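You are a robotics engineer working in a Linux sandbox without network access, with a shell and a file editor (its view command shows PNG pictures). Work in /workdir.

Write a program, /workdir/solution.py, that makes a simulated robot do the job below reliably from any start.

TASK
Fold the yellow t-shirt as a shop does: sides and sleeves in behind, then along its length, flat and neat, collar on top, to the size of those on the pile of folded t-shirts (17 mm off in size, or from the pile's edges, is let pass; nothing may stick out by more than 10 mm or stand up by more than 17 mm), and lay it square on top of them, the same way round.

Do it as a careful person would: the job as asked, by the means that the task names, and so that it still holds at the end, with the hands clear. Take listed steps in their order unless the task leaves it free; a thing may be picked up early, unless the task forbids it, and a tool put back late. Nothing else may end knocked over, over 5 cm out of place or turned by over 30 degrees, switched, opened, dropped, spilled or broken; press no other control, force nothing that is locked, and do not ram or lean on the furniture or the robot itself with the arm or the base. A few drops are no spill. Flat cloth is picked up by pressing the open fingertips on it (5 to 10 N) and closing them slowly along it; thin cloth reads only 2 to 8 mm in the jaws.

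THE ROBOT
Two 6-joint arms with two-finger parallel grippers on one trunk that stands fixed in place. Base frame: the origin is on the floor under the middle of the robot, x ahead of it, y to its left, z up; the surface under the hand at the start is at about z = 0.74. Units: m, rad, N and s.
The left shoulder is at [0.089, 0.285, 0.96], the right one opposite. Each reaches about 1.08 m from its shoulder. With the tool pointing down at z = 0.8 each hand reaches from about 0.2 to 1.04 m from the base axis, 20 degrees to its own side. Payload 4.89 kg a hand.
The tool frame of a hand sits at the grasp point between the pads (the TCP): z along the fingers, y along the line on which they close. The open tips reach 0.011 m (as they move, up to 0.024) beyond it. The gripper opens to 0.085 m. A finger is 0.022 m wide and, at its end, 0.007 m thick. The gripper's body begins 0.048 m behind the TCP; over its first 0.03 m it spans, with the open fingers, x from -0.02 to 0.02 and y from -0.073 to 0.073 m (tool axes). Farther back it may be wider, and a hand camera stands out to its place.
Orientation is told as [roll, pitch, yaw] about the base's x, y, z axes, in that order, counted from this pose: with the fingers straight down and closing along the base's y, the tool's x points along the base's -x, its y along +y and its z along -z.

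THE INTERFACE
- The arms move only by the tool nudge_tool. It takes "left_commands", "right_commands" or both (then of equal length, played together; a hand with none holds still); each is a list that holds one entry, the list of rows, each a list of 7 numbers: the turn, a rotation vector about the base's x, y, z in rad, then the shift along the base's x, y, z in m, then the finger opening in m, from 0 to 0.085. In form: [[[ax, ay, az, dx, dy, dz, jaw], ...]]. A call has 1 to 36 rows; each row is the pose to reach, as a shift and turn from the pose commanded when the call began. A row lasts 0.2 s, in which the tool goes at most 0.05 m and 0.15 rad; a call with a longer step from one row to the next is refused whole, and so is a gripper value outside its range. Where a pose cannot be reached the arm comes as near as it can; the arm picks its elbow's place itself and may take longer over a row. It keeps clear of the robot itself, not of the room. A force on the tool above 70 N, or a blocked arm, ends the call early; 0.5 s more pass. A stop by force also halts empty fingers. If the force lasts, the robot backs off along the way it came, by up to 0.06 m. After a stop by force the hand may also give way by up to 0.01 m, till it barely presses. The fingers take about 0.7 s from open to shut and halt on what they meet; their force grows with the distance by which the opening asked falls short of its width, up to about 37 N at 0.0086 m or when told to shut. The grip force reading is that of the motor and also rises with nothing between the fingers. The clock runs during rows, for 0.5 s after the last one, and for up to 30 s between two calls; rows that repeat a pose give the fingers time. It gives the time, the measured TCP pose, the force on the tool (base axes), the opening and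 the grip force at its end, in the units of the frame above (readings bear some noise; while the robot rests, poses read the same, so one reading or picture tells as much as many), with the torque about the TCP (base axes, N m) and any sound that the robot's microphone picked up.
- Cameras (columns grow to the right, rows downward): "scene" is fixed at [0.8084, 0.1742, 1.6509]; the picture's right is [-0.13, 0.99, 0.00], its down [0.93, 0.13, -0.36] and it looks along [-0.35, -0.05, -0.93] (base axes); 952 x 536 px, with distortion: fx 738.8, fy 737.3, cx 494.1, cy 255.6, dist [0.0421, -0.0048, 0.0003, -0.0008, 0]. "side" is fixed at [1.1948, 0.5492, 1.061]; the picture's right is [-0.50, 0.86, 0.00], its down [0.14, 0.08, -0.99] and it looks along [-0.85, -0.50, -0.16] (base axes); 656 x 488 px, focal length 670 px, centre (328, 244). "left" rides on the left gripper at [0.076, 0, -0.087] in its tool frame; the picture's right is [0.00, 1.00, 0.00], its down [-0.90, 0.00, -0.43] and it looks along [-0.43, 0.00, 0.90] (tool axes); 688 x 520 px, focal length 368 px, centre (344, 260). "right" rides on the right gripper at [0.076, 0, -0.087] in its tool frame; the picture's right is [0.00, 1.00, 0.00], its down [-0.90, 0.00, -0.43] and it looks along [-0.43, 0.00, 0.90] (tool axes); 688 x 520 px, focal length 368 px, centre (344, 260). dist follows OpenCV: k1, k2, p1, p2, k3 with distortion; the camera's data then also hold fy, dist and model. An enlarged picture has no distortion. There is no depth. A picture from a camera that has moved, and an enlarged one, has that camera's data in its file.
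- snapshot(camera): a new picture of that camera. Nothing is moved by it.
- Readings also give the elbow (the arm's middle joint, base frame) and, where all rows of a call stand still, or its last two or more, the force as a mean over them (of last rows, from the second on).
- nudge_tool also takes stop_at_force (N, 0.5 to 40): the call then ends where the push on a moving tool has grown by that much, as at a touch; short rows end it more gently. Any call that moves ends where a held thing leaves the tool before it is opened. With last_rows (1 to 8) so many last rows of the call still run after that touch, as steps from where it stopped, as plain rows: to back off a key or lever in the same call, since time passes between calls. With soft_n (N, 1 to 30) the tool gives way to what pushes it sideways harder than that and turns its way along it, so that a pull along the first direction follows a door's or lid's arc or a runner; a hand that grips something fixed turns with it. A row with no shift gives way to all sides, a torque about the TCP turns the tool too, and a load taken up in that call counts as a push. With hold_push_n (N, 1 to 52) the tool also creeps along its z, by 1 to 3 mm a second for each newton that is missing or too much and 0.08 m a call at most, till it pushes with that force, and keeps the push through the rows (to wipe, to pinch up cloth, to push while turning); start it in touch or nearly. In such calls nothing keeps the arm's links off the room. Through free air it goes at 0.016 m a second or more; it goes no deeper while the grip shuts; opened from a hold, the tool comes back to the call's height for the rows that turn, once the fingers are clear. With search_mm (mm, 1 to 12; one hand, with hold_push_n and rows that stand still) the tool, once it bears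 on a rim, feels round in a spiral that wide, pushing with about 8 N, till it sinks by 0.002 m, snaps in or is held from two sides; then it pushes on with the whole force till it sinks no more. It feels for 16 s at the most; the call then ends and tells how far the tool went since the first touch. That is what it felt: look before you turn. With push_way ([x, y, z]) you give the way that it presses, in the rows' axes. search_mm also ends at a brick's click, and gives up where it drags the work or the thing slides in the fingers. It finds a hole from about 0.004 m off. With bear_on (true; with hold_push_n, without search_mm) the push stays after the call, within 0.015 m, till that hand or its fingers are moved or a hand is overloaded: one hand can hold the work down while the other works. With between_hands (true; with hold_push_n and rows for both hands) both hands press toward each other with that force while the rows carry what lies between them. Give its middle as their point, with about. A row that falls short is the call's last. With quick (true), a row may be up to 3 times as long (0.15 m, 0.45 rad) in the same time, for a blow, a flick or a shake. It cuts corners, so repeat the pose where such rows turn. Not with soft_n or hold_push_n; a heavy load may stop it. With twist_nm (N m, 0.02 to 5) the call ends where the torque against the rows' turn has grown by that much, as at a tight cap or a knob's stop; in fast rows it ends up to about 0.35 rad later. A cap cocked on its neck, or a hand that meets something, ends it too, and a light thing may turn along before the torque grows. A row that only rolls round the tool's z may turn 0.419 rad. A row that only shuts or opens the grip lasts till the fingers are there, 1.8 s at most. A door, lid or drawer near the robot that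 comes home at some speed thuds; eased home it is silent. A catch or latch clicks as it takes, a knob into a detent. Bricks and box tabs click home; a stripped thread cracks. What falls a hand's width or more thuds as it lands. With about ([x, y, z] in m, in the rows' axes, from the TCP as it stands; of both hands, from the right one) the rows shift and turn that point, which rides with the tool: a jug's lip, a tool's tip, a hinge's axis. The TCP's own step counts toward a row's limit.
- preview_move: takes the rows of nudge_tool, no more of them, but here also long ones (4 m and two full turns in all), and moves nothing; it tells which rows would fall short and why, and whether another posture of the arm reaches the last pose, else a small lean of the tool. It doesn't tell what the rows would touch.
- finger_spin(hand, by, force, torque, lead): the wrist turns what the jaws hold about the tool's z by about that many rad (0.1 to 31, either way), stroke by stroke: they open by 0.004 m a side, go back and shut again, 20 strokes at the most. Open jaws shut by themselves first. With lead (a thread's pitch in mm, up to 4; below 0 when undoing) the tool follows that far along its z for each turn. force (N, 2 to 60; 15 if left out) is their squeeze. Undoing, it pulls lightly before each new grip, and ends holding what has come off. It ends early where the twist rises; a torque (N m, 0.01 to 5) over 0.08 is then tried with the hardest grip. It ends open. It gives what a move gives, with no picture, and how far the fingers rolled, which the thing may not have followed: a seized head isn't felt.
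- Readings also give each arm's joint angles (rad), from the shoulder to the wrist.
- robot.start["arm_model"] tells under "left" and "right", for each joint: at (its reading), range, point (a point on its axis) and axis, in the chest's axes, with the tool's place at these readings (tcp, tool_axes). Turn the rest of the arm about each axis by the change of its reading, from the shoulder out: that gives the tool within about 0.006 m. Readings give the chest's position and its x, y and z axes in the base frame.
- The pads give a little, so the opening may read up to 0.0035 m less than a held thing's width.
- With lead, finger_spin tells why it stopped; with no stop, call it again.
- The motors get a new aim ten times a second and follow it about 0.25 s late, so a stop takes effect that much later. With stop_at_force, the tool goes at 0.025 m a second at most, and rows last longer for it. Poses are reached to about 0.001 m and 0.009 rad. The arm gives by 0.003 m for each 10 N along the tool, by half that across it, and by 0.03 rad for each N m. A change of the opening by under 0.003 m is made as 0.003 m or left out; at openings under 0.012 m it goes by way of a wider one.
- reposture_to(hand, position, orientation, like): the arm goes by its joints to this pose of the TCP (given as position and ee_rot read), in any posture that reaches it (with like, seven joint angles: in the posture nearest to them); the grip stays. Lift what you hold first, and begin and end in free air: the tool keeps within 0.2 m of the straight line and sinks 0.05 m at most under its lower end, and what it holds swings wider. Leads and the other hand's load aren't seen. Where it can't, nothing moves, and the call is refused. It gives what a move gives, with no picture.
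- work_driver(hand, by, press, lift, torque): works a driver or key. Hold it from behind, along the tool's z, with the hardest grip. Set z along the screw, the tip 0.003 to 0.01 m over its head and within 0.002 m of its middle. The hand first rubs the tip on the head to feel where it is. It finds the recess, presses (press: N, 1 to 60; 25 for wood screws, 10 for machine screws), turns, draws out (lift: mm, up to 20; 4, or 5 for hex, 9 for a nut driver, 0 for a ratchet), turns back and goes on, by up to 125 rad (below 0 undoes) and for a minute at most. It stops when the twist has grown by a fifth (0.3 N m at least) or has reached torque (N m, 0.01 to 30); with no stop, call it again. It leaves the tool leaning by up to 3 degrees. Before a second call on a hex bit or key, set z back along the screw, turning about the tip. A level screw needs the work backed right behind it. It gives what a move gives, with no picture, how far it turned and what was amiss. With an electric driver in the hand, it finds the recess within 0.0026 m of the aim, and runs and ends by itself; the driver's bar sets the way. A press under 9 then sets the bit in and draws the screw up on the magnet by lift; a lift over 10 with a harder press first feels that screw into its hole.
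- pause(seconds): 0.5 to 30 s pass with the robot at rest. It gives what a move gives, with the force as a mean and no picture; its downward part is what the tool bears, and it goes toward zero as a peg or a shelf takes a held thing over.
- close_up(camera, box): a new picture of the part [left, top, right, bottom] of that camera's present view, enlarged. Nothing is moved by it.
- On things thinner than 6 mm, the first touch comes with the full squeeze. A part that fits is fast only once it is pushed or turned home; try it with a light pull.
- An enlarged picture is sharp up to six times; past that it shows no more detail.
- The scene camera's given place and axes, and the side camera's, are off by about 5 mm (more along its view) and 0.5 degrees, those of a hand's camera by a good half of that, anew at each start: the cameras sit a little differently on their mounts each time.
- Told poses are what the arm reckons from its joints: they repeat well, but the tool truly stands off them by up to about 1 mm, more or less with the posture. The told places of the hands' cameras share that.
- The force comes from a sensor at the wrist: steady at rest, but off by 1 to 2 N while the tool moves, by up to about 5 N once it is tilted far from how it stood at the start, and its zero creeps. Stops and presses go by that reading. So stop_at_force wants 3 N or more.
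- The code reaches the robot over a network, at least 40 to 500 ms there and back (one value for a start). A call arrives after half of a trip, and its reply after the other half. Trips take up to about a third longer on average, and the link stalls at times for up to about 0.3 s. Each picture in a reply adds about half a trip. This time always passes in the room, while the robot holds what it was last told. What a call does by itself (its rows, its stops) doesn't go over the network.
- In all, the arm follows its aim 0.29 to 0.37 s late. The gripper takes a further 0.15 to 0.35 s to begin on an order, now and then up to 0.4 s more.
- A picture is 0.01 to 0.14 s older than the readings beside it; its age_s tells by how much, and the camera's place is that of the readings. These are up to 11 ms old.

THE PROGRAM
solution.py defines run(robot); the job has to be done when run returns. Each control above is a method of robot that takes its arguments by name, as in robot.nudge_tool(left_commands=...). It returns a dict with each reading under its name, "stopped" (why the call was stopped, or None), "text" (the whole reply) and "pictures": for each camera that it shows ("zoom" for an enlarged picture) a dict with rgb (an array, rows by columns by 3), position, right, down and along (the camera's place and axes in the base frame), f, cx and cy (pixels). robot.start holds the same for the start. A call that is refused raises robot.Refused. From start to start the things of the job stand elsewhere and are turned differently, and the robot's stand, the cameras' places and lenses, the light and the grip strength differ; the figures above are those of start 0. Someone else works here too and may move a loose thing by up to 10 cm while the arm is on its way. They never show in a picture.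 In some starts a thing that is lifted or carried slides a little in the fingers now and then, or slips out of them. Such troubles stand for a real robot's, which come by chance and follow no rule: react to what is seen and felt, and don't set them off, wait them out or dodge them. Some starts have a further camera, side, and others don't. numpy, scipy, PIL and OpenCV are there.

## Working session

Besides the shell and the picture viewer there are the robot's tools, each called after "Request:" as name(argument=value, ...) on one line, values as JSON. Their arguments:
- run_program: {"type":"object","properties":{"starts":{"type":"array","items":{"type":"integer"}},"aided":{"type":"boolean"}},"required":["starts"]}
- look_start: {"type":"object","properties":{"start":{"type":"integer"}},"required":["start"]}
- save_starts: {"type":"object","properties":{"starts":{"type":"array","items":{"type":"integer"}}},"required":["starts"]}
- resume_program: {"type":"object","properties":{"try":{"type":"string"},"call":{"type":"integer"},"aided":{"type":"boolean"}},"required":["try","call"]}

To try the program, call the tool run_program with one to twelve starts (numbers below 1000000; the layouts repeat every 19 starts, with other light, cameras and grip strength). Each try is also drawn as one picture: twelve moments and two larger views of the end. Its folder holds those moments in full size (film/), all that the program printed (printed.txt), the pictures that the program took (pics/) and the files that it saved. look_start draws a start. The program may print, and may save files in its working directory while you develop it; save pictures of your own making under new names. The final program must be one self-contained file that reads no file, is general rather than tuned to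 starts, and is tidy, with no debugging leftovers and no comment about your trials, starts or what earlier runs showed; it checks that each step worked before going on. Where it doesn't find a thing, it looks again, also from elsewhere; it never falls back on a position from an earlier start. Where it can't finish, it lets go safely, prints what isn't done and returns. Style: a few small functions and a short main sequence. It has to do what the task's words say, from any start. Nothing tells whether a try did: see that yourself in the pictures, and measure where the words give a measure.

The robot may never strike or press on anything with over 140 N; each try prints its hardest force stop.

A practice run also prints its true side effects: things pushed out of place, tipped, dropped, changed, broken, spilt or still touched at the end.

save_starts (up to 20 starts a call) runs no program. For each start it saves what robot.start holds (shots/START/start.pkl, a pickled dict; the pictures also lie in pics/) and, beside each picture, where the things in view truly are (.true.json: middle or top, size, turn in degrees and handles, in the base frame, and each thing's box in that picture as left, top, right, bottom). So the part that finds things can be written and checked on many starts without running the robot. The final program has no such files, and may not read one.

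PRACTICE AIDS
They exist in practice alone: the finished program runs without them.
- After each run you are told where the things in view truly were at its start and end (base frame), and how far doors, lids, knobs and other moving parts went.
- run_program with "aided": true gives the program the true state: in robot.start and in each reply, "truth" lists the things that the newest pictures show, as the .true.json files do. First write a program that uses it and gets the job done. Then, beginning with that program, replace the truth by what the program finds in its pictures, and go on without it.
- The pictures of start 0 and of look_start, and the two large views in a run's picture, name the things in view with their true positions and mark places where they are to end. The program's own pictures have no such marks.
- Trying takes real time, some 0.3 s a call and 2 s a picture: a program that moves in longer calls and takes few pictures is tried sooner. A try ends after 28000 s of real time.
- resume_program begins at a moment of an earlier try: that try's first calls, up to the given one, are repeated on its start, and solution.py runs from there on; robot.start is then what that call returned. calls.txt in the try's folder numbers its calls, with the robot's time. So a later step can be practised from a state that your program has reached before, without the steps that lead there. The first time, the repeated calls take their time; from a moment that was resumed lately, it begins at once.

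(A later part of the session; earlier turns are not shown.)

```bash
cd /workdir && sed -n 800,1160p main.py
```

```text
def lay_paths(plan, grips, half):
    """Paths that lift the gripped cloth, and that drag it out along the table."""
    lift, drag, forward, across = {}, {}, plan.forward, plan.turned
    middle, begin = np.mean([plane(q) for q in grips.values()]), plan.end - (plan.drop + 0.05) * forward
    for h, q in grips.items():
        yaw = q[3] + np.angle(across / plan.across)
        if plan.splay:
            yaw += np.angle((np.exp(1j * yaw) / forward) ** 2) / 2
        finish, tilt = plan.end + SIDE[h] * half * across, -SIDE[h] * plan.tilt * across
        top = pose(begin + SIDE[h] * half * across, plan.drop + 0.04, yaw, -SIDE[h] * max(plan.tilt, 0.7 * plan.splay) * across)
        lift[h] = [moved(q, rise=0.05, jaw=0)]
        for t in (0.25, 0.5, 0.75, 1):
            place = middle + t * (begin - middle) + SIDE[h] * half * plan.across * (across / plan.across) ** t
            lift[h].append(lift[h][0] + t * (top - lift[h][0]))
            lift[h][-1][..., :3] = space(place, 0.05 + (plan.drop - 0.01) * t ** 0.6)
        splay = plan.splay * SIDE[h] * np.sign(dot(across, 1j * forward))
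        trailing = -forward * np.exp(1j * splay)
        drag[h] = [moved(top, 0.02 * forward, -0.04), pose(finish - 0.09 * forward, 0.08, yaw + 0.7 * splay, tilt + 0.3 * trailing),
                   pose(finish, 0.012, yaw + splay, tilt + 0.55 * trailing)]
    return lift, drag


def lay_ways(arms, pile, edge, hold, extra_tilt):
    """Safe ways for the hands to take their edges (place, outward normal) and lay the shirt out by them."""
    line = edge["left"][0] - edge["right"][0]
    plan = SimpleNamespace(across=unit(line), outwards={h: edge[h][1] for h in HANDS}, **hold)
    plan.body = -sum(plan.outwards.values()) if plan.splay else None
    plan.tilt, near = np.clip(3 * (0.15 - abs(line) / 2), 0, 0.25) + extra_tilt, min(plan.half, abs(line) / 2)
    options = [dict(zip(HANDS, grips)) for grips in product(*(edge_grips(h, *edge[h], plan.bite, -SIDE[h] * plan.tilt * plan.across) for h in HANDS))]
    options = [grips for grips in options if clearance(grips, arms.table) > 0.02]
    costs, *choices = lay_choices(arms.table, pile, plan) if options else [None]
    for plan.grips in options:
        plan.end, plan.forward, plan.turned = choices
        lift, drag = lay_paths(plan, plan.grips, near)[0], lay_paths(plan, plan.grips, plan.half)[1]
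        for k in roomy([{h: (lift[h] + drag[h])[k] for h in HANDS} for k in (-1, 4, 2, -2)], arms.table)[:100:11]:
            plan.end, plan.forward, plan.turned = (choice[k] for choice in choices)
            lift, drag = lay_paths(plan, plan.grips, near)
            if all(arms.room({h: lift[h] + path[h] for h in HANDS}, plan.grips) > 0.02 for path in (drag, lay_paths(plan, plan.grips, plan.half)[1])):
                yield SimpleNamespace(cost=costs[k] + 5 * extra_tilt + sum(strain(h, edge[h][0], 0.88) for h in HANDS), **vars(plan))
                break


def plan_lay(arms, pile, edges, hold):
    """The cheapest safe way, if any, to lay the shirt out by two edges."""
    plans = []
    for extra_tilt, pair in product((0.0, 0.3), (edges, edges[::-1])):
        if not plans or not extra_tilt or min(plan.cost for plan in plans) > 4:
            plans += lay_ways(arms, pile, dict(zip(HANDS, pair)), hold, extra_tilt)
    return min(plans, key=lambda plan: plan.cost, default=None)


def lay_out(arms, plan):
    """Takes the shirt in both hands, pulls it taut and drags it out flat."""
    def half_apart():
        return abs(plane(arms.pose["left"]) - plane(arms.pose["right"])) / 2

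    pinch(arms, plan.grips, {h: closing_rows(plan.grips[h], plan.outwards[h]) for h in HANDS})
    held = dict(arms.pose)
    arms.move(lay_paths(plan, held, min(plan.half, half_apart()))[0])
    half = half_apart()
    if plan.half > half + 0.003:
        taut = arms.move({h: path[-1:] for h, path in lay_paths(plan, held, plan.half)[0].items()}, stop_at_force=3)
        half = half_apart() - 0.008 * taut
    arms.move(lay_paths(plan, held, half)[1])
    let_go(arms, {h: -0.035 * unit(plane(arms.pose[h][4:6])) for h in HANDS})


def by_shoulders(shirt):
    """A hold on the shoulders, as far out as they lie flat, for a lay that turns the shirt over."""
    line, out, edges = np.array([z for _, z in HALF_OUTLINE[3:8]]), np.arange(SHOULDER_GRIP, 0.135, -0.005), []
    for side in (1, -1):
        spots = shirt.place(np.interp(out, line.imag, line.real) + 1j * out, side)
        misses = [max(0.011, abs(shirt.edge_near(spot) - spot)) for spot in spots]
        edges.append((shirt.edge_near(spots[np.argmin(misses)]), shirt.up * np.exp(0.53j * side)))
    return edges, dict(half=SHOULDER_GRIP + 0.005, drop=0.35, bite=0.028, splay=0.53,
                       footprint=[z + 0.085 for z in (0.05j, CUFF_TOP, HEM_CORNER)] + [-0.375 + 0.08j] * int(shirt.face_up),
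                       next_grips=[0.05 + 0.07j, -0.33 + 0.07j] if shirt.face_up else [])


def by_corners(shirt, skip):
    """A hold on two good corners that lie far apart."""
    pairs = sorted(combinations(shirt.corners(), 2), key=lambda ab: -abs(ab[0][0] - ab[1][0]) - ab[0][2] - ab[1][2])
    edges = [corner[:2] for corner in pairs[skip % len(pairs)]]
    return edges, dict(half=0.24, drop=0.34, bite=FIRST_BITE, splay=0.0, footprint=[0.24j, -0.33 + 0.12j], next_grips=[])


def better_place(arms, pile, shirt, edges, hold):
    """The cost, place and turn that would make the shirt easiest to take by a hold."""
    options = []
    for goal, turn in product(arms.table.place(np.array([0.22 + 0.22j, 0.26 + 0.28j])), np.radians(np.arange(-150, 181, 30))):
        spin = np.exp(1j * turn)
        outline = arms.table.local(goal + (shirt.points - shirt.centre) * spin)
        plan = plan_lay(arms, pile, [(goal + (edge - shirt.centre) * spin, outward * spin) for edge, outward in edges], hold)
        if plan and min(outline.real.min(), outline.imag.min()) > -0.03:
            options.append((plan.cost + 10 + 3 * abs(turn), goal, turn))
    return min(options, key=lambda option: option[0], default=(np.inf, None, None))


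def spread(arms, pile):
    """Lays the shirt out again and again till it lies flat on its face."""
    stuck, allowed = 0, 1.0
    for _ in range(16):
        with recovering(arms):
            shirt = see_shirt(arms)
            if not shirt.face_up and shirt.unevenness() < 2:
                if shirt.unevenness() < allowed:
                    return shirt
                allowed += 0.2
            edges, hold = by_shoulders(shirt) if shirt.match > 145 and stuck < 2 else by_corners(shirt, stuck // 2)
            plan = plan_lay(arms, pile, edges, hold)
            cost, stuck = plan.cost if plan else np.inf, stuck + 1
            other, goal, turn = better_place(arms, pile, shirt, edges, hold) if cost > 15 else (cost, None, None)
            if other < cost:
                slide(arms, shirt.centre, shirt.up, goal, turn, 0.004)
            elif plan:
                lay_out(arms, plan)
                stuck = 0
    raise Unable("the t-shirt does not come to lie flat")


# ---------------------------------------------------------------- folding

def fold_path(held, outward, crease, square, landing, arch):
    """The arc on which a held edge is carried over a crease; the fingers end pointing back at it."""
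    radius = dot(plane(held) - crease, square)
    path = []
    for t in np.linspace(0, 1, 9)[1:]:
        step = moved(held, -radius * (1 - np.cos(np.pi * t)) * square, arch * radius * np.sin(np.pi * t) + landing * t ** 0.5, 0.0)
        turn = 2 * t * np.angle(square / outward)
        step[3] += turn
        step[4:6] += space(0.65 * t * outward * np.exp(1j * turn))[:2]
        path.append(step)
    return path


def plan_fold(arms, edges, crease, square, landing, arch, bite):
    """The easiest way, if any, to fold one or two edges (place, outward normal) over a crease square to a direction."""
    options = []
    for hands in permutations(HANDS, len(edges)):
        outwards = {h: edge[1] for h, edge in zip(hands, edges)}
        across = unit(sum(SIDE[h] * edge[0] for h, edge in zip(hands, edges))) if len(edges) == 2 else 0j
        ways = [[(3 * tilt ** 2, [q] + fold_path(closing_rows(q, edge[1])[-1], edge[1], crease, square, landing, arch))
                 for tilt in ((0, 0.25, 0.45, 0.65) if across else (0,))
                 for q in edge_grips(h, *edge, bite, -SIDE[h] * tilt * across)] for h, edge in zip(hands, edges)]
        for way in product(*ways):
            costs, paths = zip(*way)
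            options.append((sum(costs) + (np.angle((across or 1j) / 1j) / 1.3) ** 4, dict(zip(hands, paths)), outwards, square))
    return easiest(arms, options)


def fold(arms, plan):
    if not plan:
        raise Setback("a fold is out of reach")
    _, paths, outwards, square = plan
    pinch(arms, {h: path[0] for h, path in paths.items()}, {h: closing_rows(path[0], outwards[h]) for h, path in paths.items()})
    arms.move({h: path[1:] for h, path in paths.items()}, speed=0.04)
    let_go(arms, {h: -0.035 * square ** 2 / outwards[h] for h in paths})


def loose_edges(shirt, side, crease, square):
    """The cuff and the hem's corner of one side, as far as they still lie beyond the crease."""
    beyond, down = dot(shirt.points - crease, square), dot(shirt.neck - shirt.points, shirt.up)
    edges = []
    if beyond[down < 0.25].max() > 0.065:
        k = np.abs(shirt.points - shirt.place(0.45 * CUFF_TOP + 0.55 * CUFF_BOTTOM, side)).argmin()
        facing = shirt.normals[np.arange(k - 12, k + 13) % len(shirt.points)].mean()
        edges.append((shirt.points[k], square * np.exp(1j * np.clip(np.angle(facing / square), -0.7, 0.7))))
    if dot(shirt.hem_corners[side] - crease, square) > 0.03:
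        edges.append((shirt.edge_near(shirt.hem_corners[side] + 0.02 * shirt.up + 0.004 * square), square))
    return edges


def fold_sides(arms, shirt, pile):
    """Folds both sides with their sleeves onto the back, to the pile's width; gives the strip that is left."""
    hem = sum(shirt.hem_corners.values()) / 2
    for side in (1, -1):
        for _ in range(4):
            up = unit(shirt.collar.place - hem)
            crease = shirt.collar.place + up * (-0.026 + 1j * side * (pile.width / 2 + SHOULDER_EXTRA))
            square = 1j * side * unit(crease - hem - 1j * side * up * (pile.width / 2 - HEM_TAPER))
            edges = loose_edges(shirt, side, crease, square)
            if not edges:
                break
            with recovering(arms):
                plans = (plan_fold(arms, some, crease + 0.004 * square, square, 0.016, 0.8, SIDE_BITE) for some in (edges, edges[:1]))
                fold(arms, next(filter(None, plans), None))
            shirt = see_shirt(arms, shirt)
            if shirt.met[PATTERN.part == "neck"].mean() < 0.3:
                raise Setback("the t-shirt has shifted")
    strip = Box(shirt.patch, unit(shirt.collar.place - hem))
    if abs(strip.width - pile.width) > 0.025 or strip.sticks_out() > 0.03:
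        raise Setback("the sides do not lie folded in")
    return strip


def plan_length_fold(arms, centre, up, shoulders, crease):
    """A two-handed fold of a strip that lies, or were to lie, at a centre and with its collar a given way."""
    landing = arms.table.local(centre + up * (2 * crease - np.conj(shoulders)))
    if min(landing.real.min(), landing.imag.min()) < -0.005:
        return None
    return plan_fold(arms, [(centre + up * z, up) for z in shoulders], centre + up * crease, up, 0.025, ARCH, 0.036)


def move_strip(arms, strip, pile, shoulders, crease):
    """Slides the strip to the nearest place where both hands can fold it; gives the way its collar then points."""
    table, spots = arms.table, []
    for u, v, turn in product(np.arange(0.2, 0.42, 0.04), np.arange(0.12, 0.34, 0.035), np.radians(np.arange(-180, 180, 15))):
        centre, up = table.place(complex(u, v)), strip.up * np.exp(1j * turn)
        outline = centre + up * strip.outline[::20]
        if min(table.local(outline).real.min(), table.local(outline).imag.min(), pile.patch.tree.query(space(outline))[0].min() - 0.06) > -0.01:
            reach = sum(strain(h, centre + up * np.array([0.2, -0.25]), 0.85).max() for h in HANDS)
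            spots.append((abs(centre - strip.centre) + 0.15 * abs(turn) + 0.1 * reach + 0.3 * up.imag ** 4, centre, up))
    for _, centre, up in sorted(spots, key=lambda spot: spot[0]):
        if all(plan_length_fold(arms, centre + 0.015 * off * up, up * np.exp(0.1 * off), shoulders, crease) for off in (1j, -1j)):
            slide(arms, strip.place(0.0), strip.up, centre, np.angle(up / strip.up), 0.004)
            return up
    raise Setback("there is no place where both hands reach the t-shirt")


def fold_length(arms, strip, pile):
    """Folds the strip's collar end over its hem, to the pile's length; gives the bundle, which lies face up."""
    for _ in range(5):
        collar = fit_collar(strip.patch, strip.place(strip.length / 2), strip.up)
        shoulders = [(strip.edge_toward(1, 0.074j * side) - strip.centre) / strip.up for side in (1, -1)]
        crease = dot(collar.place - strip.centre, strip.up) - pile.length - LENGTH_EXTRA
        plan, up = plan_length_fold(arms, strip.centre, strip.up, shoulders, crease), strip.up
        with recovering(arms):
            if plan:
                fold(arms, plan)
            else:
                up = move_strip(arms, strip, pile, shoulders, crease)
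        patch = see_yellow(arms, 0.018 if plan else 0.005)[2]
        strip, bundle = Box(patch, up), Box(patch, -up)
        if bundle.length < 0.37:
            return bundle
    raise Setback("the collar end does not fold over")


# ---------------------------------------------------------------- onto the pile

# The held edge's way up onto the pile: how far it has still to go, and its height over the pile.
CLIMB = [(0.26, 0.036), (0.21, 0.076), (0.15, 0.094), (0.06, 0.094), (0.026, 0.071), (0.008, 0.046), (0.0, 0.024)]


def plan_tow(table, pile):
    """The slanting way on which the bundle, held at its far side near the fold, trails onto the pile without turning.

    It tells, in the pile's own axes, the far side, the direction of pull, the held spot and where the bundle starts.
    """
    side = 1j * np.sign(dot(1j * pile.up, table.along))
    for slant in np.arange(0.63, 0.3, -0.05):
        pull = side * np.cos(slant) - np.sin(slant)
        start = -0.26 / np.cos(slant) * pull
        if table.local(pile.place(start)).imag < 0.47:
            break
    return SimpleNamespace(side=side, pull=pull, spot=BALANCE - 0.08 * np.tan(slant), start=start)


def line_up(arms, bundle, pile):
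    """Slides the bundle to where the tow begins, the same way round as the pile."""
    goal = pile.place(plan_tow(arms.table, pile).start)
    for _ in range(3):
        turn = np.angle(pile.up / bundle.up)
        if abs(goal - bundle.centre) + 0.15 * abs(turn) < 0.025:
            break
        slide(arms, bundle.place(BALANCE), bundle.up, goal + BALANCE * pile.up, turn, 0.01)
        bundle = Box(see_yellow(arms, 0.018)[2], pile.up)
    return bundle


def tow(arms, bundle, pile, bite, least):
    """Tows the bundle onto the pile, if the grip comes out thick enough to hold both its halves."""
    hand, way = nearest_hand(pile.centre), plan_tow(arms.table, pile)
    edge, outward, pull = bundle.edge_toward(way.side, way.spot), bundle.up * way.side, pile.up * way.pull
    end, options = pile.place((edge - bundle.centre) / bundle.up - EDGE_AHEAD * way.side), []
    for ahead in (1j * outward, -1j * outward):
        closing = scooping_rows(hand, edge, outward, ahead, bite)
        yaw = closing[0][3] + np.angle(pile.up / bundle.up)
        climb = [pose(end - short * abs(way.start) / 0.32 * pull, pile.height + height, yaw, -(0.1 + short) * pull) for short, height in CLIMB]
        options.append((0, {hand: closing + [moved(closing[-1], 0.02 * pull, 0.015)] + climb}))
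    best = easiest(arms, options)
    if not best:
        raise Setback("the pile is out of reach from where the t-shirt lies")
    path = best[1][hand]
    pinch(arms, {hand: path[0]}, {hand: path[1:len(closing)]})
    if arms.reading[hand + "_gripper_width"] < least:
        raise Setback("the grip holds only half of the t-shirt")
    arms.move({hand: path[len(closing):]}, 0.045)
    let_go(arms, {hand: 0.02 * pull})


def see_stacked(arms, pile):
    """The box round the bundle on the pile, with its highest spot and that spot's height over the pile and over the rest."""
    pictures = [look_down_on(arms, pile.centre, aside) for aside in (-0.05, 0.05)]
    grid = pile.place(np.add.outer(np.arange(0.24, -0.24, -0.001), 1j * np.arange(0.24, -0.24, -0.001)))
    view = top_view(pictures, grid, pile.height + 0.022)
    patch = largest_patch(is_yellow(view), grid)
    if not patch or patch.area < 0.02:
        raise Setback("the t-shirt is not on the pile")
    bundle = Box(patch, pile.up)
    inner = cv2.erode(patch.filled.astype(np.uint8), np.ones((15, 15))) > 0
    heights = relief(pictures, grid, pile.height + np.arange(0.0, 0.07, 0.0015))[inner] - pile.height
    bundle.peak, bundle.height, bundle.level = grid[inner][heights.argmax()], heights.max(), np.median(heights)
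    bundle.face_up = shows_print(view, patch)
    return bundle


def flatten(arms, pile):
    """Pats down what stands up from the bundle on the pile; gives the bundle as it then lies."""
    for _ in range(PATS):
        bundle = see_stacked(arms, pile)
        if bundle.height - bundle.level < 0.011 and bundle.height < 0.036:
            return bundle
        spot = (bundle.peak - bundle.centre) / bundle.up
        place = bundle.place(complex(np.clip(spot.real, -0.075, 0.075), np.clip(spot.imag, -0.07, 0.07)))
        pat(arms, place, pile.up, pile.height + 0.006, 0.05)
    return see_stacked(arms, pile)


def stack(arms, bundle, pile):
    """Brings the bundle onto the pile."""
    for bite, least in ((0.022, 0.0055), (0.028, 0.0055), (0.034, 0.0)):
        with recovering(arms):
            tow(arms, line_up(arms, bundle, pile), pile, bite, least)
            return
        bundle = Box(see_yellow(arms, 0.018)[2], pile.up)
        if abs(bundle.centre - pile.centre) < 0.24:
            break
    raise Setback("the t-shirt does not get onto the pile")


def misfit(bundle, pile):
    """How far the bundle's corners are from the pile's, along or across it."""
    corners = np.array([1 + 1j, 1 - 1j, -1 + 1j, -1 - 1j]) / 2
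    off = np.subtract(*(box.place(corners.real * box.length + 1j * corners.imag * box.width) for box in (bundle, pile))) / pile.up
    return max(np.abs(off.real).max(), np.abs(off.imag).max())


PATS, ROUNDS = 4, 1


def run(robot):
    arms = Arms(robot, Table([robot.start["pictures"][camera] for camera in ("scene", *HANDS)]))
    try:
        for _ in range(ROUNDS):
            with recovering(arms):
                pile = see_pile(arms)
                shirt = spread(arms, pile)
                strip = fold_sides(arms, shirt, pile)
                bundle = fold_length(arms, strip, pile)
                pile = see_pile(arms)
                stack(arms, bundle, pile)
                misfit(flatten(arms, pile), pile)
                break
    except Unable as reason:
        print("Not done:", reason)
    with recovering(arms):
        travel(arms, {})
```

```bash
cd /workdir && cat tools/hooks.py; cat tools/exp.py; cat /tmp/feasL.py; cat tools/sl.sh tools/last.sh
```

```text
import sys,time,os,re,json; sys.path.insert(0,'/workdir')
import numpy as np, cv2, main
from main import *
def say(*a):
    with open('log.txt','a') as f: print(*a,file=f)
main.print=lambda *a:say('   PRINT',*a)
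def start_no(): return int(re.findall(r'start(\d+)',os.getcwd())[-1])
def start_data(i=None):
    import pickle
    return pickle.load(open(f'/workdir/shots/{(start_no() if i is None else i)%19}/start.pkl','rb'))
def saved_table(i=None):
    s=start_data(i); return Table([s['pictures'][c] for c in ('scene','left','right')])
S=SimpleNamespace(n=0,k=0,truth={},t0=time.time(),arms=None)
def keep(r):
    for t in (r.get('truth') or []): S.truth[t['name']]=t
def truth(name):
    for n,t in S.truth.items():
        if name in n: return t
def caller():
    f=sys._getframe(2); out=[]
    while f and len(out)<6:
        n=f.f_code.co_name
        if n not in('play','move','picture','<lambda>','call','run','<genexpr>','<listcomp>','<module>','wrapped') and not n.startswith('_'): out.append(n)
        f=f.f_back
    return '<'.join(out[:3])
class Logged:
    def __init__(s,r):
        s.r=r; s.start=r.start; s.Refused=r.Refused; keep(r.start); say('begin',time.ctime())
    def __getattr__(s,name):
        def call(**kw):
            r=getattr(s.r,name)(**kw); S.n+=1; keep(r); t=truth('yellow')
            if name=='nudge_tool':
                say(f"[{S.n} t={r.get('clock')} w={time.time()-S.t0:.0f}] {caller()}",*[f"| {h[0]} {r[h+'_position']} F{r[h+'_force']} j{r[h+'_gripper_width']}" for h in HANDS if h+'_commands' in kw],(r.get('stopped') or '')[:110])
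            else: say(f'[{S.n}] {name}',kw,caller())
            if t and name!='nudge_tool': say('      K',t.get('own_corners'),'n',t.get('neck'),'top',t['top_z'],'open',t.get('lies_open'),'c',t.get('centre'))
            return r
        return call
def save(name,rgb):
    S.k+=1; cv2.imwrite(f'top{S.k:02d}_{name}.png',rgb[...,::-1])
def px(grid,z):
    a=(z-grid[0,0]); return int(round(dot(a,grid[0,1]-grid[0,0])/abs(grid[0,1]-grid[0,0])**2)),int(round(dot(a,grid[1,0]-grid[0,0])/abs(grid[1,0]-grid[0,0])**2))
def wrap(owner,name,after=None,before=None):
    f=getattr(owner,name)
    def wrapped(*a,**k):
        if before: before(*a,**k)
        r=f(*a,**k)
        if after: after(r,*a,**k)
        return r
    setattr(owner,name,wrapped)
def _shirt(r,s,view,grid,patch,before=None):
    im=view.copy()
    for q,m in list(zip(s.neck+s.up*PATTERN.points,s.met))[::3]: cv2.circle(im,px(grid,q),2,(0,255,0) if m>.5 else (255,0,0),-1)
    cv2.putText(im,'%d %s'%(s.match,'%.1f'%s.unevenness()),(90,1070),0,1.3,(0,255,255),2)
    save('shirt',im[380:,40:720])
    say('   SHIRT area %.3f up %s score %.0f uneven %.2f collar %.2f at %s dir %.0f'%(patch.area,s.face_up,s.match,s.unevenness(),s.collar.match,np.round(S.arms.table.local(s.centre),2),np.degrees(np.angle(np.conj(s.up/S.arms.table.along)))))
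wrap(Shirt,'__init__',_shirt)
def _seen(r,*a,**k): S.view,S.grid=r[:2]
wrap(main,'see_yellow',_seen)
def _arms(r,s,*a): S.arms=s
wrap(Arms,'__init__',_arms)
def _plan(arms,plan):
    t=arms.table; say('   PLAN cost %.2f end %s forward %.0f grips'%(plan.cost,np.round(t.local(plan.end),3),np.degrees(np.angle(np.conj(plan.forward/t.along)))),{h:(complex(np.round(t.local(plane(q)),3)),q[3:6].round(2).tolist()) for h,q in plan.grips.items()})
wrap(main,'lay_out',before=_plan)
def _slide(arms,place,along,goal,turn,level): say('   SLIDE',np.round(arms.table.local(place),2),np.round(arms.table.local(goal),2),round(turn,2))
wrap(main,'slide',before=_slide)
def _pinch(arms,grips,out): say('   PINCH',{h:(complex(np.round(arms.table.local(plane(q)),3)),'lean %.2f'%length(q[4:6])) for h,q in grips.items()})
wrap(main,'pinch',before=_pinch)
def _pile(p,arms): S.pile=p; say('   PILE',np.round(p.centre,3),'local',np.round(arms.table.local(p.centre),3),'yaw %.1f size %.3f %.3f h %.3f'%(np.degrees(np.angle(p.up/1j)),p.length,p.width,p.height))
wrap(main,'see_pile',_pile)
def show_box(b,name,other=None):
    c=b if other is None else other
    g=c.centre+c.up*np.add.outer(np.arange(1,-1,-1/250),1j*np.arange(1,-1,-1/250))*(0.24 if b.length>0.3 else 0.16)
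    rows,cols=(((g-S.grid[0,0])/(e-S.grid[0,0])).real.astype(np.float32) for e in (S.grid[1,0],S.grid[0,1]))
    im=cv2.remap(S.view,cols,rows,cv2.INTER_CUBIC)
    for x,col in ((b,(0,255,0)),(other,(255,0,0))):
        if x is not None: cv2.polylines(im,[np.array([px(g,x.place(a*x.length/2+1j*k*x.width/2)) for a,k in ((1,1),(1,-1),(-1,-1),(-1,1))])],True,col,1)
    t=truth('yellow'); top=t['top_z'] if t else 0
    cv2.putText(im,'%.0fx%.0f out %.0f top %.0f'%(1000*b.length,1000*b.width,1000*b.sticks_out(),1000*(top-.74)),(5,490),0,0.9,(0,0,255),2)
    save(name,im); say('   BOX',name,'%.3f x %.3f'%(b.length,b.width),'extent',np.round([b.outline.real.min(),b.outline.imag.min(),b.outline.imag.max()],3),'top %.3f'%top,'local',np.round(S.arms.table.local(b.centre),3))
wrap(main,'fold_sides',lambda r,*a:show_box(r,'strip'))
wrap(main,'fold_length',lambda r,*a:show_box(r,'bundle'))
def marks(name,b):
    t=truth('yellow')
    if not t: return
    P=np.array(t['own_corners']+[t['neck']]); z=(plane(P)-b.centre)/b.up
    say('   MARKS',name,*['%s(%.0f,%.0f,%.0f)'%(n,1000*w.real,1000*w.imag,1000*(h-.74)) for n,w,h in zip('hem hem cuff cuff neck'.split(),z,P[:,2])])
def _topview(r,pictures,grid,height): S.last=(r,grid)
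wrap(main,'top_view',_topview)
def _relief(r,*a): S.relief=r
wrap(main,'relief',_relief)
def _stacked(b,arms,p):
    S.view,S.grid=S.last; show_box(b,'onpile',p)
    im=cv2.applyColorMap(np.clip((S.relief-p.height)/.06*255,0,255).astype(np.uint8),cv2.COLORMAP_JET)*b.patch.filled[...,None]; cv2.circle(im,px(S.grid,b.peak),6,(255,255,255),2)
    cv2.putText(im,'peak %.0f level %.0f'%(1000*b.height,1000*b.level),(85,390),0,.7,(255,255,255),2); save('relief',im[80:400,80:400,::-1])
    say('   RESULT off',np.round(1000*(b.centre-p.centre)/p.up,1),'turn %.1f'%np.degrees(np.angle(b.up/p.up)),'misfit %.0f'%(1000*misfit(b,p)),'peak %.0f at %s level %.0f'%(1000*b.height,np.round(1000*(b.peak-b.centre)/b.up),1000*b.level)); marks('onpile',b)
wrap(main,'see_stacked',_stacked)
def _lined(b,*a): show_box(b,'lined'); marks('lined',b)
wrap(main,'line_up',_lined)
def _tow(r,arms,b,p,*a): side_at(arms.robot,p.centre,0.79,0.17,'landed')
wrap(main,'tow',_tow)
def _mis(r,b,p):
    if sys._getframe(2).f_code.co_name!='_stacked': side_at(S.arms.robot,p.centre,0.79,0.17,'end')
wrap(main,'misfit',_mis)
def why(arms,paths,start=None):
    rows=timed(start or arms.aim,paths); B={}; out={}
    for h in HANDS:
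        span,roll,B[h]=posture(h,rows[h])
        out[h]=dict(span=span.max().round(3),roll=abs(roll).max().round(2),wall=(TABLE_DEPTH-arms.table.local(plane(B[h])).imag-RADII).min().round(3),table=((B[h][:,5:,2]-RADII[5:]).min()-TABLE_Z).round(3))
    ap=length(B['left'][:,:,None]-B['right'][:,None])-RADII[:,None]-RADII
    return {h:{k:float(v) for k,v in o.items()} for h,o in out.items()},float(ap.min().round(3)),[int(i) for i in np.unravel_index(ap.argmin(),ap.shape)]
def _easiest(r,arms,options):
    if r is None:
        rest={h:rest_pose(arms,h) for h in HANDS}; say('   NO OPTION of',len(options))
        for o in sorted(options,key=lambda o:o[0])[:4]: say('   WHY',list(o[1]),why(arms,{h:p[1:] for h,p in o[1].items()},{**rest,**{h:p[0] for h,p in o[1].items()}}))
wrap(main,'easiest',_easiest)
_move=Arms.move
def move(s,paths,*a,**k):
    try: return _move(s,paths,*a,**k)
    except Setback as e:
        if 'no room' in str(e): say('   NOROOM',caller(),why(s,paths),'from',{h:s.aim[h].round(2).tolist() for h in HANDS},'now %.3f'%clearance(s.pose,s.table),'to',{h:p[-1].round(2).tolist() for h,p in paths.items()})
        raise
Arms.move=move
main.watch=lambda arms,place,name:side_at(arms.robot,place,0.79,0.17,name)
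def side_at(robot,place,z,size=0.22,name='side'):
    p=robot.start['pictures'].get('side')
    if p is None: return
    c,r=project(p,space(np.array([place]),z)); w=p['f']*size/length(space(place,z)-p['position']); H,W=p['rgb'].shape[:2]
    box=[int(np.clip(c[0]-w,0,W-20)),int(np.clip(r[0]-w*.75,0,H-20)),int(np.clip(c[0]+w,20,W)),int(np.clip(r[0]+w*.75,20,H))]
    try: save('v'+name,robot.close_up(camera='side',box=box)['pictures']['zoom']['rgb'])
    except robot.Refused as e: say('refused',e)
def sweep(pictures,grid,low,high,step=0.0015,win=7):
    hs=np.arange(low,high,step); score=[]
    for h in hs:
        V=[]
        for p in pictures:
            g=cv2.remap(p['rgb'].astype(np.float32).sum(2),*project(p,space(grid,TABLE_Z+h)),cv2.INTER_LINEAR)
            g=cv2.GaussianBlur(g,(0,0),0.8)-cv2.GaussianBlur(g,(0,0),3); V.append(g/np.sqrt(cv2.GaussianBlur(g*g,(0,0),win/2)+0.3))
        score.append(cv2.GaussianBlur(sum(a*b for a,b in zip(V,V[1:])),(0,0),win/2))
    score=np.array(score); return hs[score.argmax(0)],score.max(0)/(len(pictures)-1)
def parts(rows,table):
    out={}; balls={}
    for h in HANDS:
        span,roll,balls[h]=posture(h,rows[h]); wrist=balls[h][:,WRIST]
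        ob=np.hypot(np.maximum(0,wrist[...,0]-BEAM_FRONT),np.maximum(0,wrist[...,2]-BEAM_TOP))
        d=dict(reach=10*(ARM_SPAN+.006-span),near=span-LEAST_SPAN,roll=.3*(3-abs(roll)),wall=(TABLE_DEPTH-table.local(plane(balls[h])).imag-RADII).min(1),
               table=(balls[h][:,5:,2]-RADII[5:]).min(1)-TABLE_Z+.01,beam=(np.minimum(ob,abs(plane(wrist)-MAST)-.03)-RADII[WRIST]).min(1),
               shoulder=(length(wrist[:,:,None]-balls[h][:,None,SHOULDER])-RADII[WRIST][:,None]-RADII[SHOULDER]).min((1,2)),axis=abs(plane(wrist[:,8])-BASE[h])-.18)
        out.update({h[0]+'.'+k:v for k,v in d.items()})
    out['arms']=(length(balls['left'][:,:,None]-balls['right'][:,None])-RADII[:,None]-RADII).min((1,2))
    return ' '.join('%s %.3f@%.1f'%(k,v.min(),v.argmin()/len(v)) for k,v in out.items() if v.min()<.02)
from hooks import *
def top(arms,name=''):
    arms.robot.snapshot(camera='side'); t=truth('yellow'); say('   TOP',name,round(1000*(t['top_z']-.74)))
def marks(name,b):
    t=truth('yellow'); P=np.array(t['own_corners']+[t['neck']]); z=(plane(P)-b.centre)/b.up
    say('   MARKS',name,*['%s(%.0f,%.0f,%.0f)'%(n,1000*w.real,1000*w.imag,1000*(h-.74)) for n,w,h in zip('hem hem cuff cuff neck'.split(),z,P[:,2])])
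def look(arms,up,h,name,other=None):
    b=Box(main.see_yellow(arms,h)[2],up); show_box(b,name,other); marks(name,b); return b
def result(arms,pile,name='onpile'):
    b=Box(main.see_yellow(arms,pile.height+.022)[2],pile.up); main.misfit(b,pile); marks(name,b); main.watch(arms,pile.centre,name); return b
def resume(robot):
    robot=Logged(robot); arms=Arms(robot,saved_table()); return arms
def piles(name):
    say('   PILES',name,[(n.split()[1],t.get('centre'),t.get('turn_deg',t.get('turn'))) for n,t in S.truth.items() if 'folded' in n])
def tow(arms,bundle,pile,climb,bite=.04,scoop=.5,ahead_=.025,speed=.045,lean=lambda s:.1+s,pat=True,balance=-.015,peek=None):
    main.SCOOP=scoop
    hand = nearest_hand(pile.centre)
    side = 1j * np.sign(dot(1j * pile.up, arms.table.along))
    heading, way = bundle.up * side, pile.up * side
    end, options = pile.place(balance + (bundle.width / 2 - ahead_) * side), []
    for ahead in (1j * heading, -1j * heading):
        closing = main.scooping_rows(hand, bundle.edge_toward(side, balance), heading, ahead, bite)
        c = [pose(end - short * way, height, closing[0][3] + np.angle(way / heading), -lean(short) * way) for short, height in climb]
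        options.append((0, {hand: closing + [moved(closing[-1], 0.02 * heading, 0.015)] + c}))
    path = main.easiest(arms, options)[1][hand]
    main.pinch(arms, {hand: path[0]}, {hand: path[1:len(closing)]})
    if peek:
        arms.move({hand: path[len(closing):-peek]}, speed); main.watch(arms,plane(arms.aim[hand]),'mid'); arms.move({hand: path[-peek:]}, speed)
    else: arms.move({hand: path[len(closing):]}, speed)
    main.watch(arms,pile.centre,'down')
    let_go(arms, {hand: 0.02 * way}); main.watch(arms, pile.centre, "landed"); top(arms,'landed')
    if pat: main.pat(arms, end + 0.005 * way, pile.up, pile.height + 0.006, 0.05)
def cached(robot):
    import pickle
    arms=resume(robot); st=start_no(); pile=pickle.load(open(f'/tmp/pile{st}.pkl','rb')); f=f'/tmp/bundle{st}.pkl'
    if not os.path.exists(f): pickle.dump(look(arms,pile.up,.018,'before'),open(f,'wb'))
    return arms,pile,pickle.load(open(f,'rb'))
def scoop_rows(hand,edge,outward,ahead,bite,high,gap=.012,drift=0.):
    rows=[]
    ops=np.r_[np.linspace(bite+gap,.013,6),.0105,.009]
    for k,opening in enumerate(ops):
        jaw=opening*(opening>.012); tilt=np.arcsin(high/(opening+.007))
        closing, fingers = space(-outward * np.cos(tilt), np.sin(tilt)), space(-outward * np.sin(tilt), -np.cos(tilt))
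        tip = space(edge - (bite+drift*k/7) * outward, high - 0.002) + fingertip_shortfall(opening) * fingers - opening / 2 * closing
        rows.append(pose(plane(tip), tip[2], yaw_of(hand, edge, ahead), -tilt * outward, jaw))
    return rows
def tow2(arms,bundle,pile,climb,bite=.022,high=.008,ahead_=.012,speed=.045,lean=lambda s:.1+s,pat=True,at=0.,balance=-.015,peek=None,drift=0.):
    hand = nearest_hand(pile.centre)
    side = 1j * np.sign(dot(1j * pile.up, arms.table.along))
    heading, way = bundle.up * side, pile.up * side
    pull=pile.up*unit(.13*side+at-balance)
    end, options = pile.place(at + (bundle.width / 2 - ahead_) * side), []
    for ahead in (1j * heading, -1j * heading):
        closing = scoop_rows(hand, bundle.edge_toward(side, at), heading, ahead, bite,high,drift=drift)
        c = [pose(end - short * pull, height, closing[0][3] + np.angle(way / heading), -lean(short) * way) for short, height in climb]
        options.append((0, {hand: closing + [moved(closing[-1], 0.02 * heading, 0.015)] + c}))
    path = main.easiest(arms, options)[1][hand]
    main.pinch(arms, {hand: path[0]}, {hand: path[1:len(closing)]})
    if peek:
        arms.move({hand: path[len(closing):-peek]}, speed); main.watch(arms,plane(arms.aim[hand]),'mid'); arms.move({hand: path[-peek:]}, speed)
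    else: arms.move({hand: path[len(closing):]}, speed)
    main.watch(arms,pile.centre,'down')
    let_go(arms, {hand: 0.02 * way}); main.watch(arms, pile.centre, "landed"); top(arms,'landed')
    if pat: main.pat(arms, end - 0.01 * way, pile.up, pile.height + 0.006, 0.05)
def stroke(arms,place,along,shift,level,opening=.05,push=3):
    hand=nearest_hand(place); pads=1j*along*np.sign(dot(1j*along,place-BASE[hand]))
    q=main.resting(hand,place,pads,level,opening); main.press(arms,hand,moved(q,rise=-.004),push)
    arms.move({hand:[moved(arms.aim[hand],shift)]},.006,hold_push_n=push)
    arms.move({hand:[moved(arms.aim[hand],rise=.07)]},.02)
def tow3(arms,bundle,centre,up,climb,ahead_=.008,speed=.045,lean=lambda s:.1+s,peek=None,bite=.022):
    """fold-edge tow; ends with bundle at centre, collar toward up"""
    hand = nearest_hand(centre); heading, way = -bundle.up, -up
    end, options = centre+way*(bundle.length/2-ahead_), []
    for ahead in (1j * heading, -1j * heading):
        closing = scoop_rows(hand, bundle.edge_toward(-1), heading, ahead, bite,.008)
        c = [pose(end - short * way, height, closing[0][3] + np.angle(way / heading), -lean(short) * way) for short, height in climb]
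        options.append((0, {hand: closing + [moved(closing[-1], 0.02 * heading, 0.015)] + c}))
    path = main.easiest(arms, options)[1][hand]
    main.pinch(arms, {hand: path[0]}, {hand: path[1:len(closing)]})
    if peek:
        arms.move({hand: path[len(closing):-peek]}, speed); main.watch(arms,plane(arms.aim[hand])-.05*way,'mid'); arms.move({hand: path[-peek:]}, speed)
    else: arms.move({hand: path[len(closing):]}, speed)
    let_go(arms, {hand: 0.02 * way}); top(arms,'landed')
def onpile(arms,pile,up,name='onpile'):
    b=Box(main.see_yellow(arms,pile.height+.022)[2],up); main.misfit(b,pile); marks(name,b); main.watch(arms,pile.centre,name); piles(name); return b
def tow4(arms,bundle,pile,climb,at,out,pull,speed=.045,lean=lambda s:.1+s,peek=None,bite=.022,ahead_=.008,turn=0.):
    """general straight tow: ray from local point `at` toward local direction `out`; pull = local direction (side>0 = toward far side)"""
    hand = nearest_hand(pile.centre); sg=np.sign(dot(1j * pile.up, arms.table.along))
    at,out,pull=(mirrored(z,sg) for z in (at,out,pull))
    edge=bundle.edge_toward(out,at); heading=bundle.up*out; pull=pile.up*pull
    end, options = pile.place((edge-bundle.centre)/bundle.up-ahead_*out), []
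    for ahead in (1j * heading, -1j * heading):
        closing = scoop_rows(hand, edge, heading, ahead, bite,.008)
        c = [pose(end - short * pull, height, closing[0][3] + np.angle(pile.up/bundle.up)+turn*min(1,short/.05), -lean(short) * pull) for short, height in climb]
        options.append((0, {hand: closing + [moved(closing[-1], 0.02 * pull, 0.015)] + c}))
    path = main.easiest(arms, options)[1][hand]
    main.pinch(arms, {hand: path[0]}, {hand: path[1:len(closing)]})
    if peek:
        arms.move({hand: path[len(closing):-peek]}, speed); main.watch(arms,plane(arms.aim[hand])-.07*pull,'mid'); arms.move({hand: path[-peek:]}, speed)
    else: arms.move({hand: path[len(closing):]}, speed)
    let_go(arms, {hand: 0.02 * pull}); top(arms,'landed')
import sys,pickle,time; sys.path[:0]=['/workdir/tools','/workdir']
import hooks; from hooks import *
hooks.say=lambda *a:None
from mock2 import Mock
P=SimpleNamespace(d=0,lean=.65)
def fold_path(held, outward, crease, square, landing, arch):
    radius = dot(plane(held) - crease, square); path = []
    for t in np.linspace(0, 1, 9)[1:]:
        step = moved(held, (P.d*min(1,2.5*t)-radius * (1 - np.cos(np.pi * t))) * square, (arch * radius+.7*P.d) * np.sin(np.pi * t) + landing * t ** 0.5, 0.0)
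        step[4:6] += space(P.lean * t * outward)[:2]
        path.append(step)
    return path
main.fold_path=fold_path
def _e(arms,options):
    stages = [{h: np.reshape([o[1][h][k] for o in options], (-1, 7)) for h in HANDS} for k in (0, -1, 4, 6)]
    return len(roomy(stages,arms.table))>0
main.easiest=_e
for st in map(int,sys.argv[1:]):
    table=saved_table(st); arms=Arms(Mock(st,[]),table); pile=pickle.load(open(f'/workdir/runs/025_start{st}/seen.pkl','rb'))['pile']; tree=cKDTree(space(pile.points))
    print('stand',st)
    for P.d,P.lean in ((0,.2),(0,0),(.05,.2),(.05,0),(.1,.2),(.1,0)):
        out=[]
        for d in (-15,0,15):
            up=table.along*np.exp(-1j*np.radians(d)); s=''
            for v in (.1,.13,.16,.19,.22):
                for u in (.22,.24,.26,.28,.30,.32,.34,.36):
                    c=table.place(complex(u,v)); o=c+up*np.array([.21+.09j,.21,.21-.09j,-.21+.09j,-.21-.09j])
                    ok=tree.query(space(o))[0].min()>.03 and (table.local(c+up*(P.d-.29+np.array([.074j,-.074j]))).real.min()>-.025) and table.local(o).imag.min()>-.015 and table.local(o).real.min()>-.015
                    s+='-' if not ok else '#' if plan_fold(arms,[(c+up*z,up) for z in (.19+.074j,.19-.074j)],c-.05*up,up,.025,.5,.036) else '.'
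                s+=' '
            out.append(s)
        print('d %.2f lean %.2f'%(P.d,P.lean),'| '.join(out),flush=True)
cd /workdir; for d in runs/$1; do echo "== $d"; grep -v "^\[\|   K \|^begin\|WHY\|NO OPTION\|${2:-XXXX}" $d/log.txt | uniq | cut -c4-${3:-140} | sed 's/ grips .*//'; done
cd /workdir; date; d=$(ls -d runs/0* | tail -1); echo $d; grep -v "   K \|snapshot\|survey\|close_up\|look_down\|^begin\|travel" $d/log.txt | cut -c1-${1:-150}; python3 tools/grid.py ${2:-330} "$(basename $d)" 'top*.png' 5
```

```bash
cd /workdir && grep -h "NOROOM" runs/039_*/log.txt | cut -c1-520; grep -B3 -A2 "fell short" runs/039_start8/log.txt | cut -c1-220 | head -20; cat /tmp/dbg6.py | head -30
```

```text
   NOROOM let_go<lay_out<spread ({'left': {'span': 0.597, 'roll': 1.49, 'wall': 0.575, 'table': 0.05}, 'right': {'span': 0.431, 'roll': 0.98, 'wall': 0.049, 'table': 0.05}}, -0.001, [2, 10, 26]) from {'left': [0.37, -0.34, 0.02, -2.48, 0.57, -0.49, 0.02], 'right': [0.44, -0.7, 0.02, -0.4, 0.37, 0.65, 0.02]} now 0.030 to {'left': [0.39, -0.36, 0.11, -2.48, 0.57, -0.49, 0.02], 'right': [0.45, -0.68, 0.11, -0.4, 0.37, 0.65, 0.02]}
   NOROOM let_go<lay_out<spread ({'left': {'span': 0.55, 'roll': 1.34, 'wall': 0.571, 'table': 0.05}, 'right': {'span': 0.395, 'roll': 1.07, 'wall': 0.045, 'table': 0.05}}, -0.024, [2, 10, 26]) from {'left': [0.32, -0.3, 0.02, -2.38, 0.61, -0.44, 0.02], 'right': [0.41, -0.65, 0.02, -0.3, 0.31, 0.68, 0.02]} now 0.029 to {'left': [0.34, -0.31, 0.11, -2.38, 0.61, -0.44, 0.02], 'right': [0.42, -0.63, 0.11, -0.3, 0.31, 0.68, 0.02]}
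   NOROOM lay_out<spread ({'left': {'span': 0.733, 'roll': 0.92, 'wall': 0.656, 'table': 0.05}, 'right': {'span': 0.466, 'roll': 2.96, 'wall': 0.221, 'table': 0.05}}, 0.11, [2, 9, 21]) from {'left': [0.36, -0.28, 0.38, 0.01, -0.02, -0.09, 0.0], 'right': [0.31, -0.48, 0.38, 1.69, 0.02, 0.09, 0.0]} now 0.060 to {'left': [0.4, -0.15, 0.38, 0.01, -0.02, -0.09, 0.0], 'right': [0.28, -0.61, 0.38, 1.69, 0.02, 0.09, 0.0]}
[15 t=27.9 w=106] pinch<lay_out<spread | l [0.6208, -0.4184, 0.7688] F[0.8, 0.3, 4.9] j0.0026 | r [0.6186, -0.6194, 0.7675] F[-1.0, -0.7, 7.0] j0.0036 
[16 t=30.9 w=186] lay_out<spread | l [0.3465, -0.4293, 1.1433] F[0.0, 0.2, -0.6] j0.0023 | r [0.3662, -0.6319, 1.1441] F[-0.1, 0.8, -0.5] j0.0033 
[17 t=33.9 w=239] lay_out<spread | l [0.3439, -0.3981, 1.143] F[0.2, 0.1, -0.5] j0.0023 | r [0.3677, -0.6479, 1.144] F[-0.5, 0.7, 0.2] j0.0033 
   PRINT Setback: a hand fell short of its aim
[18 t=36.4 w=280] put_down<recovering<spread | l [0.424, -0.3979, 0.8246] F[-0.4, 0.0, -0.1] j0.0023 | r [0.4475, -0.648, 0.8254] F[0.1, 0.9, 0.2] j0.0033 
[19 t=38.1 w=298] let_go<put_down<recovering | l [0.4241, -0.3979, 0.8263] F[0.2, 0.4, 0.0] j0.0205 | r [0.4472, -0.648, 0.8253] F[-0.3, 0.5, 0.5] j0.0205 
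import sys,pickle,time; sys.path[:0]=['/workdir/tools','/workdir']
from hooks import *
from mock2 import Mock
def peek(arms,options):
    res=[]
    for o in options:
        rows=timed({h:moved(p[0],rise=.11) for h,p in o[1].items()},o[1]); res.append((clearance(rows,arms.table),o[0],parts(rows,arms.table)))
    res.sort(key=lambda r:-r[0]); print('   ',len(options),res[0][2] if res else '', '|',res[0][1] if res else '')
main.easiest=peek
for st in map(int,sys.argv[1:]):
    table=saved_table(st); arms=Arms(Mock(st,[]),table); main.travel(arms,{})
    for c,d in ((.32+.12j,0),(.32+.2j,0),(.32+.12j,-20),(.32+.2j,-30),(.32+.2j,20)):
        up=table.along*np.exp(-1j*np.radians(d)); print(st,c,d)
        plan_length_fold(arms,table.place(c),up,[.195+.074j,.195-.074j],.21-.26)
```

```bash
cd /workdir && bash tools/sl.sh '039_start5' 'PINCH' 150 | tail -32; grep "WHY" runs/039_start5/log.txt | tail -4 | cut -c1-300
```

```text
== runs/039_start5
PILE (0.915-0.391j) local (0.689+0.185j) yaw 153.8 size 0.219 0.176 h 0.038
SHIRT area 0.036 up False score 98 uneven 18.94 collar 0.55 at (0.41+0.25j) dir 75
PLAN cost 1.17 end (0.46+0.27j) forward 5
SHIRT area 0.101 up True score 182 uneven 10.33 collar 0.61 at (0.33+0.25j) dir 139
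PLAN cost 3.95 end (0.46+0.29j) forward 10
SHIRT area 0.140 up False score 219 uneven 1.50 collar 0.55 at (0.32+0.27j) dir 11
PLAN cost 5.09 end (0.14+0.27j) forward 165
NOROOM let_go<lay_out<spread ({'left': {'span': 0.55, 'roll': 1.34, 'wall': 0.571, 'table': 0.05}, 'right': {'span': 0.395, 'roll': 1.07, 'wall': 0
PRINT Setback: no room for a move
SHIRT area 0.144 up True score 310 uneven 0.69 collar 0.93 at (0.26+0.24j) dir 165
PLAN cost 20.69 end (0.46+0.23j) forward 20
SHIRT area 0.139 up False score 243 uneven 0.96 collar 0.71 at (0.32+0.18j) dir 25
SHIRT area 0.113 up False score 157 uneven 2.65 collar 0.63 at (0.3+0.21j) dir 23
PRINT Setback: a fold is out of reach
SHIRT area 0.113 up False score 158 uneven 2.67 collar 0.63 at (0.3+0.21j) dir 23
PRINT Setback: a fold is out of reach
SHIRT area 0.113 up False score 158 uneven 2.66 collar 0.61 at (0.3+0.21j) dir 23
PRINT Setback: a fold is out of reach
SHIRT area 0.113 up False score 158 uneven 2.65 collar 0.63 at (0.3+0.21j) dir 23
SHIRT area 0.091 up False score 129 uneven 5.05 collar 0.55 at (0.29+0.17j) dir 24
PRINT Setback: a fold is out of reach
SHIRT area 0.091 up False score 128 uneven 5.04 collar 0.55 at (0.29+0.17j) dir 23
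PRINT Setback: a fold is out of reach
SHIRT area 0.091 up False score 127 uneven 5.04 collar 0.55 at (0.29+0.17j) dir 23
PRINT Setback: a fold is out of reach
SHIRT area 0.091 up False score 129 uneven 5.04 collar 0.56 at (0.29+0.17j) dir 23
PRINT Setback: the sides do not lie folded in
   WHY ['left'] ({'left': {'span': 0.756, 'roll': 0.63, 'wall': 0.434, 'table': 0.05}, 'right': {'span': 0.472, 'roll': 0.32, 'wall': 0.188, 'table': 0.05}}, 0.009, [0, 12, 26])
   WHY ['left'] ({'left': {'span': 0.756, 'roll': 2.67, 'wall': 0.433, 'table': 0.05}, 'right': {'span': 0.472, 'roll': 0.32, 'wall': 0.188, 'table': 0.05}}, 0.009, [0, 12, 26])
   WHY ['right'] ({'left': {'span': 0.472, 'roll': 0.32, 'wall': 1.094, 'table': 0.05}, 'right': {'span': 0.309, 'roll': 0.74, 'wall': 0.37, 'table': 0.05}}, 0.374, [4, 21, 21])
   WHY ['right'] ({'left': {'span': 0.472, 'roll': 0.32, 'wall': 1.094, 'table': 0.05}, 'right': {'span': 0.309, 'roll': 3.11, 'wall': 0.37, 'table': 0.05}}, 0.374, [4, 21, 21])
```

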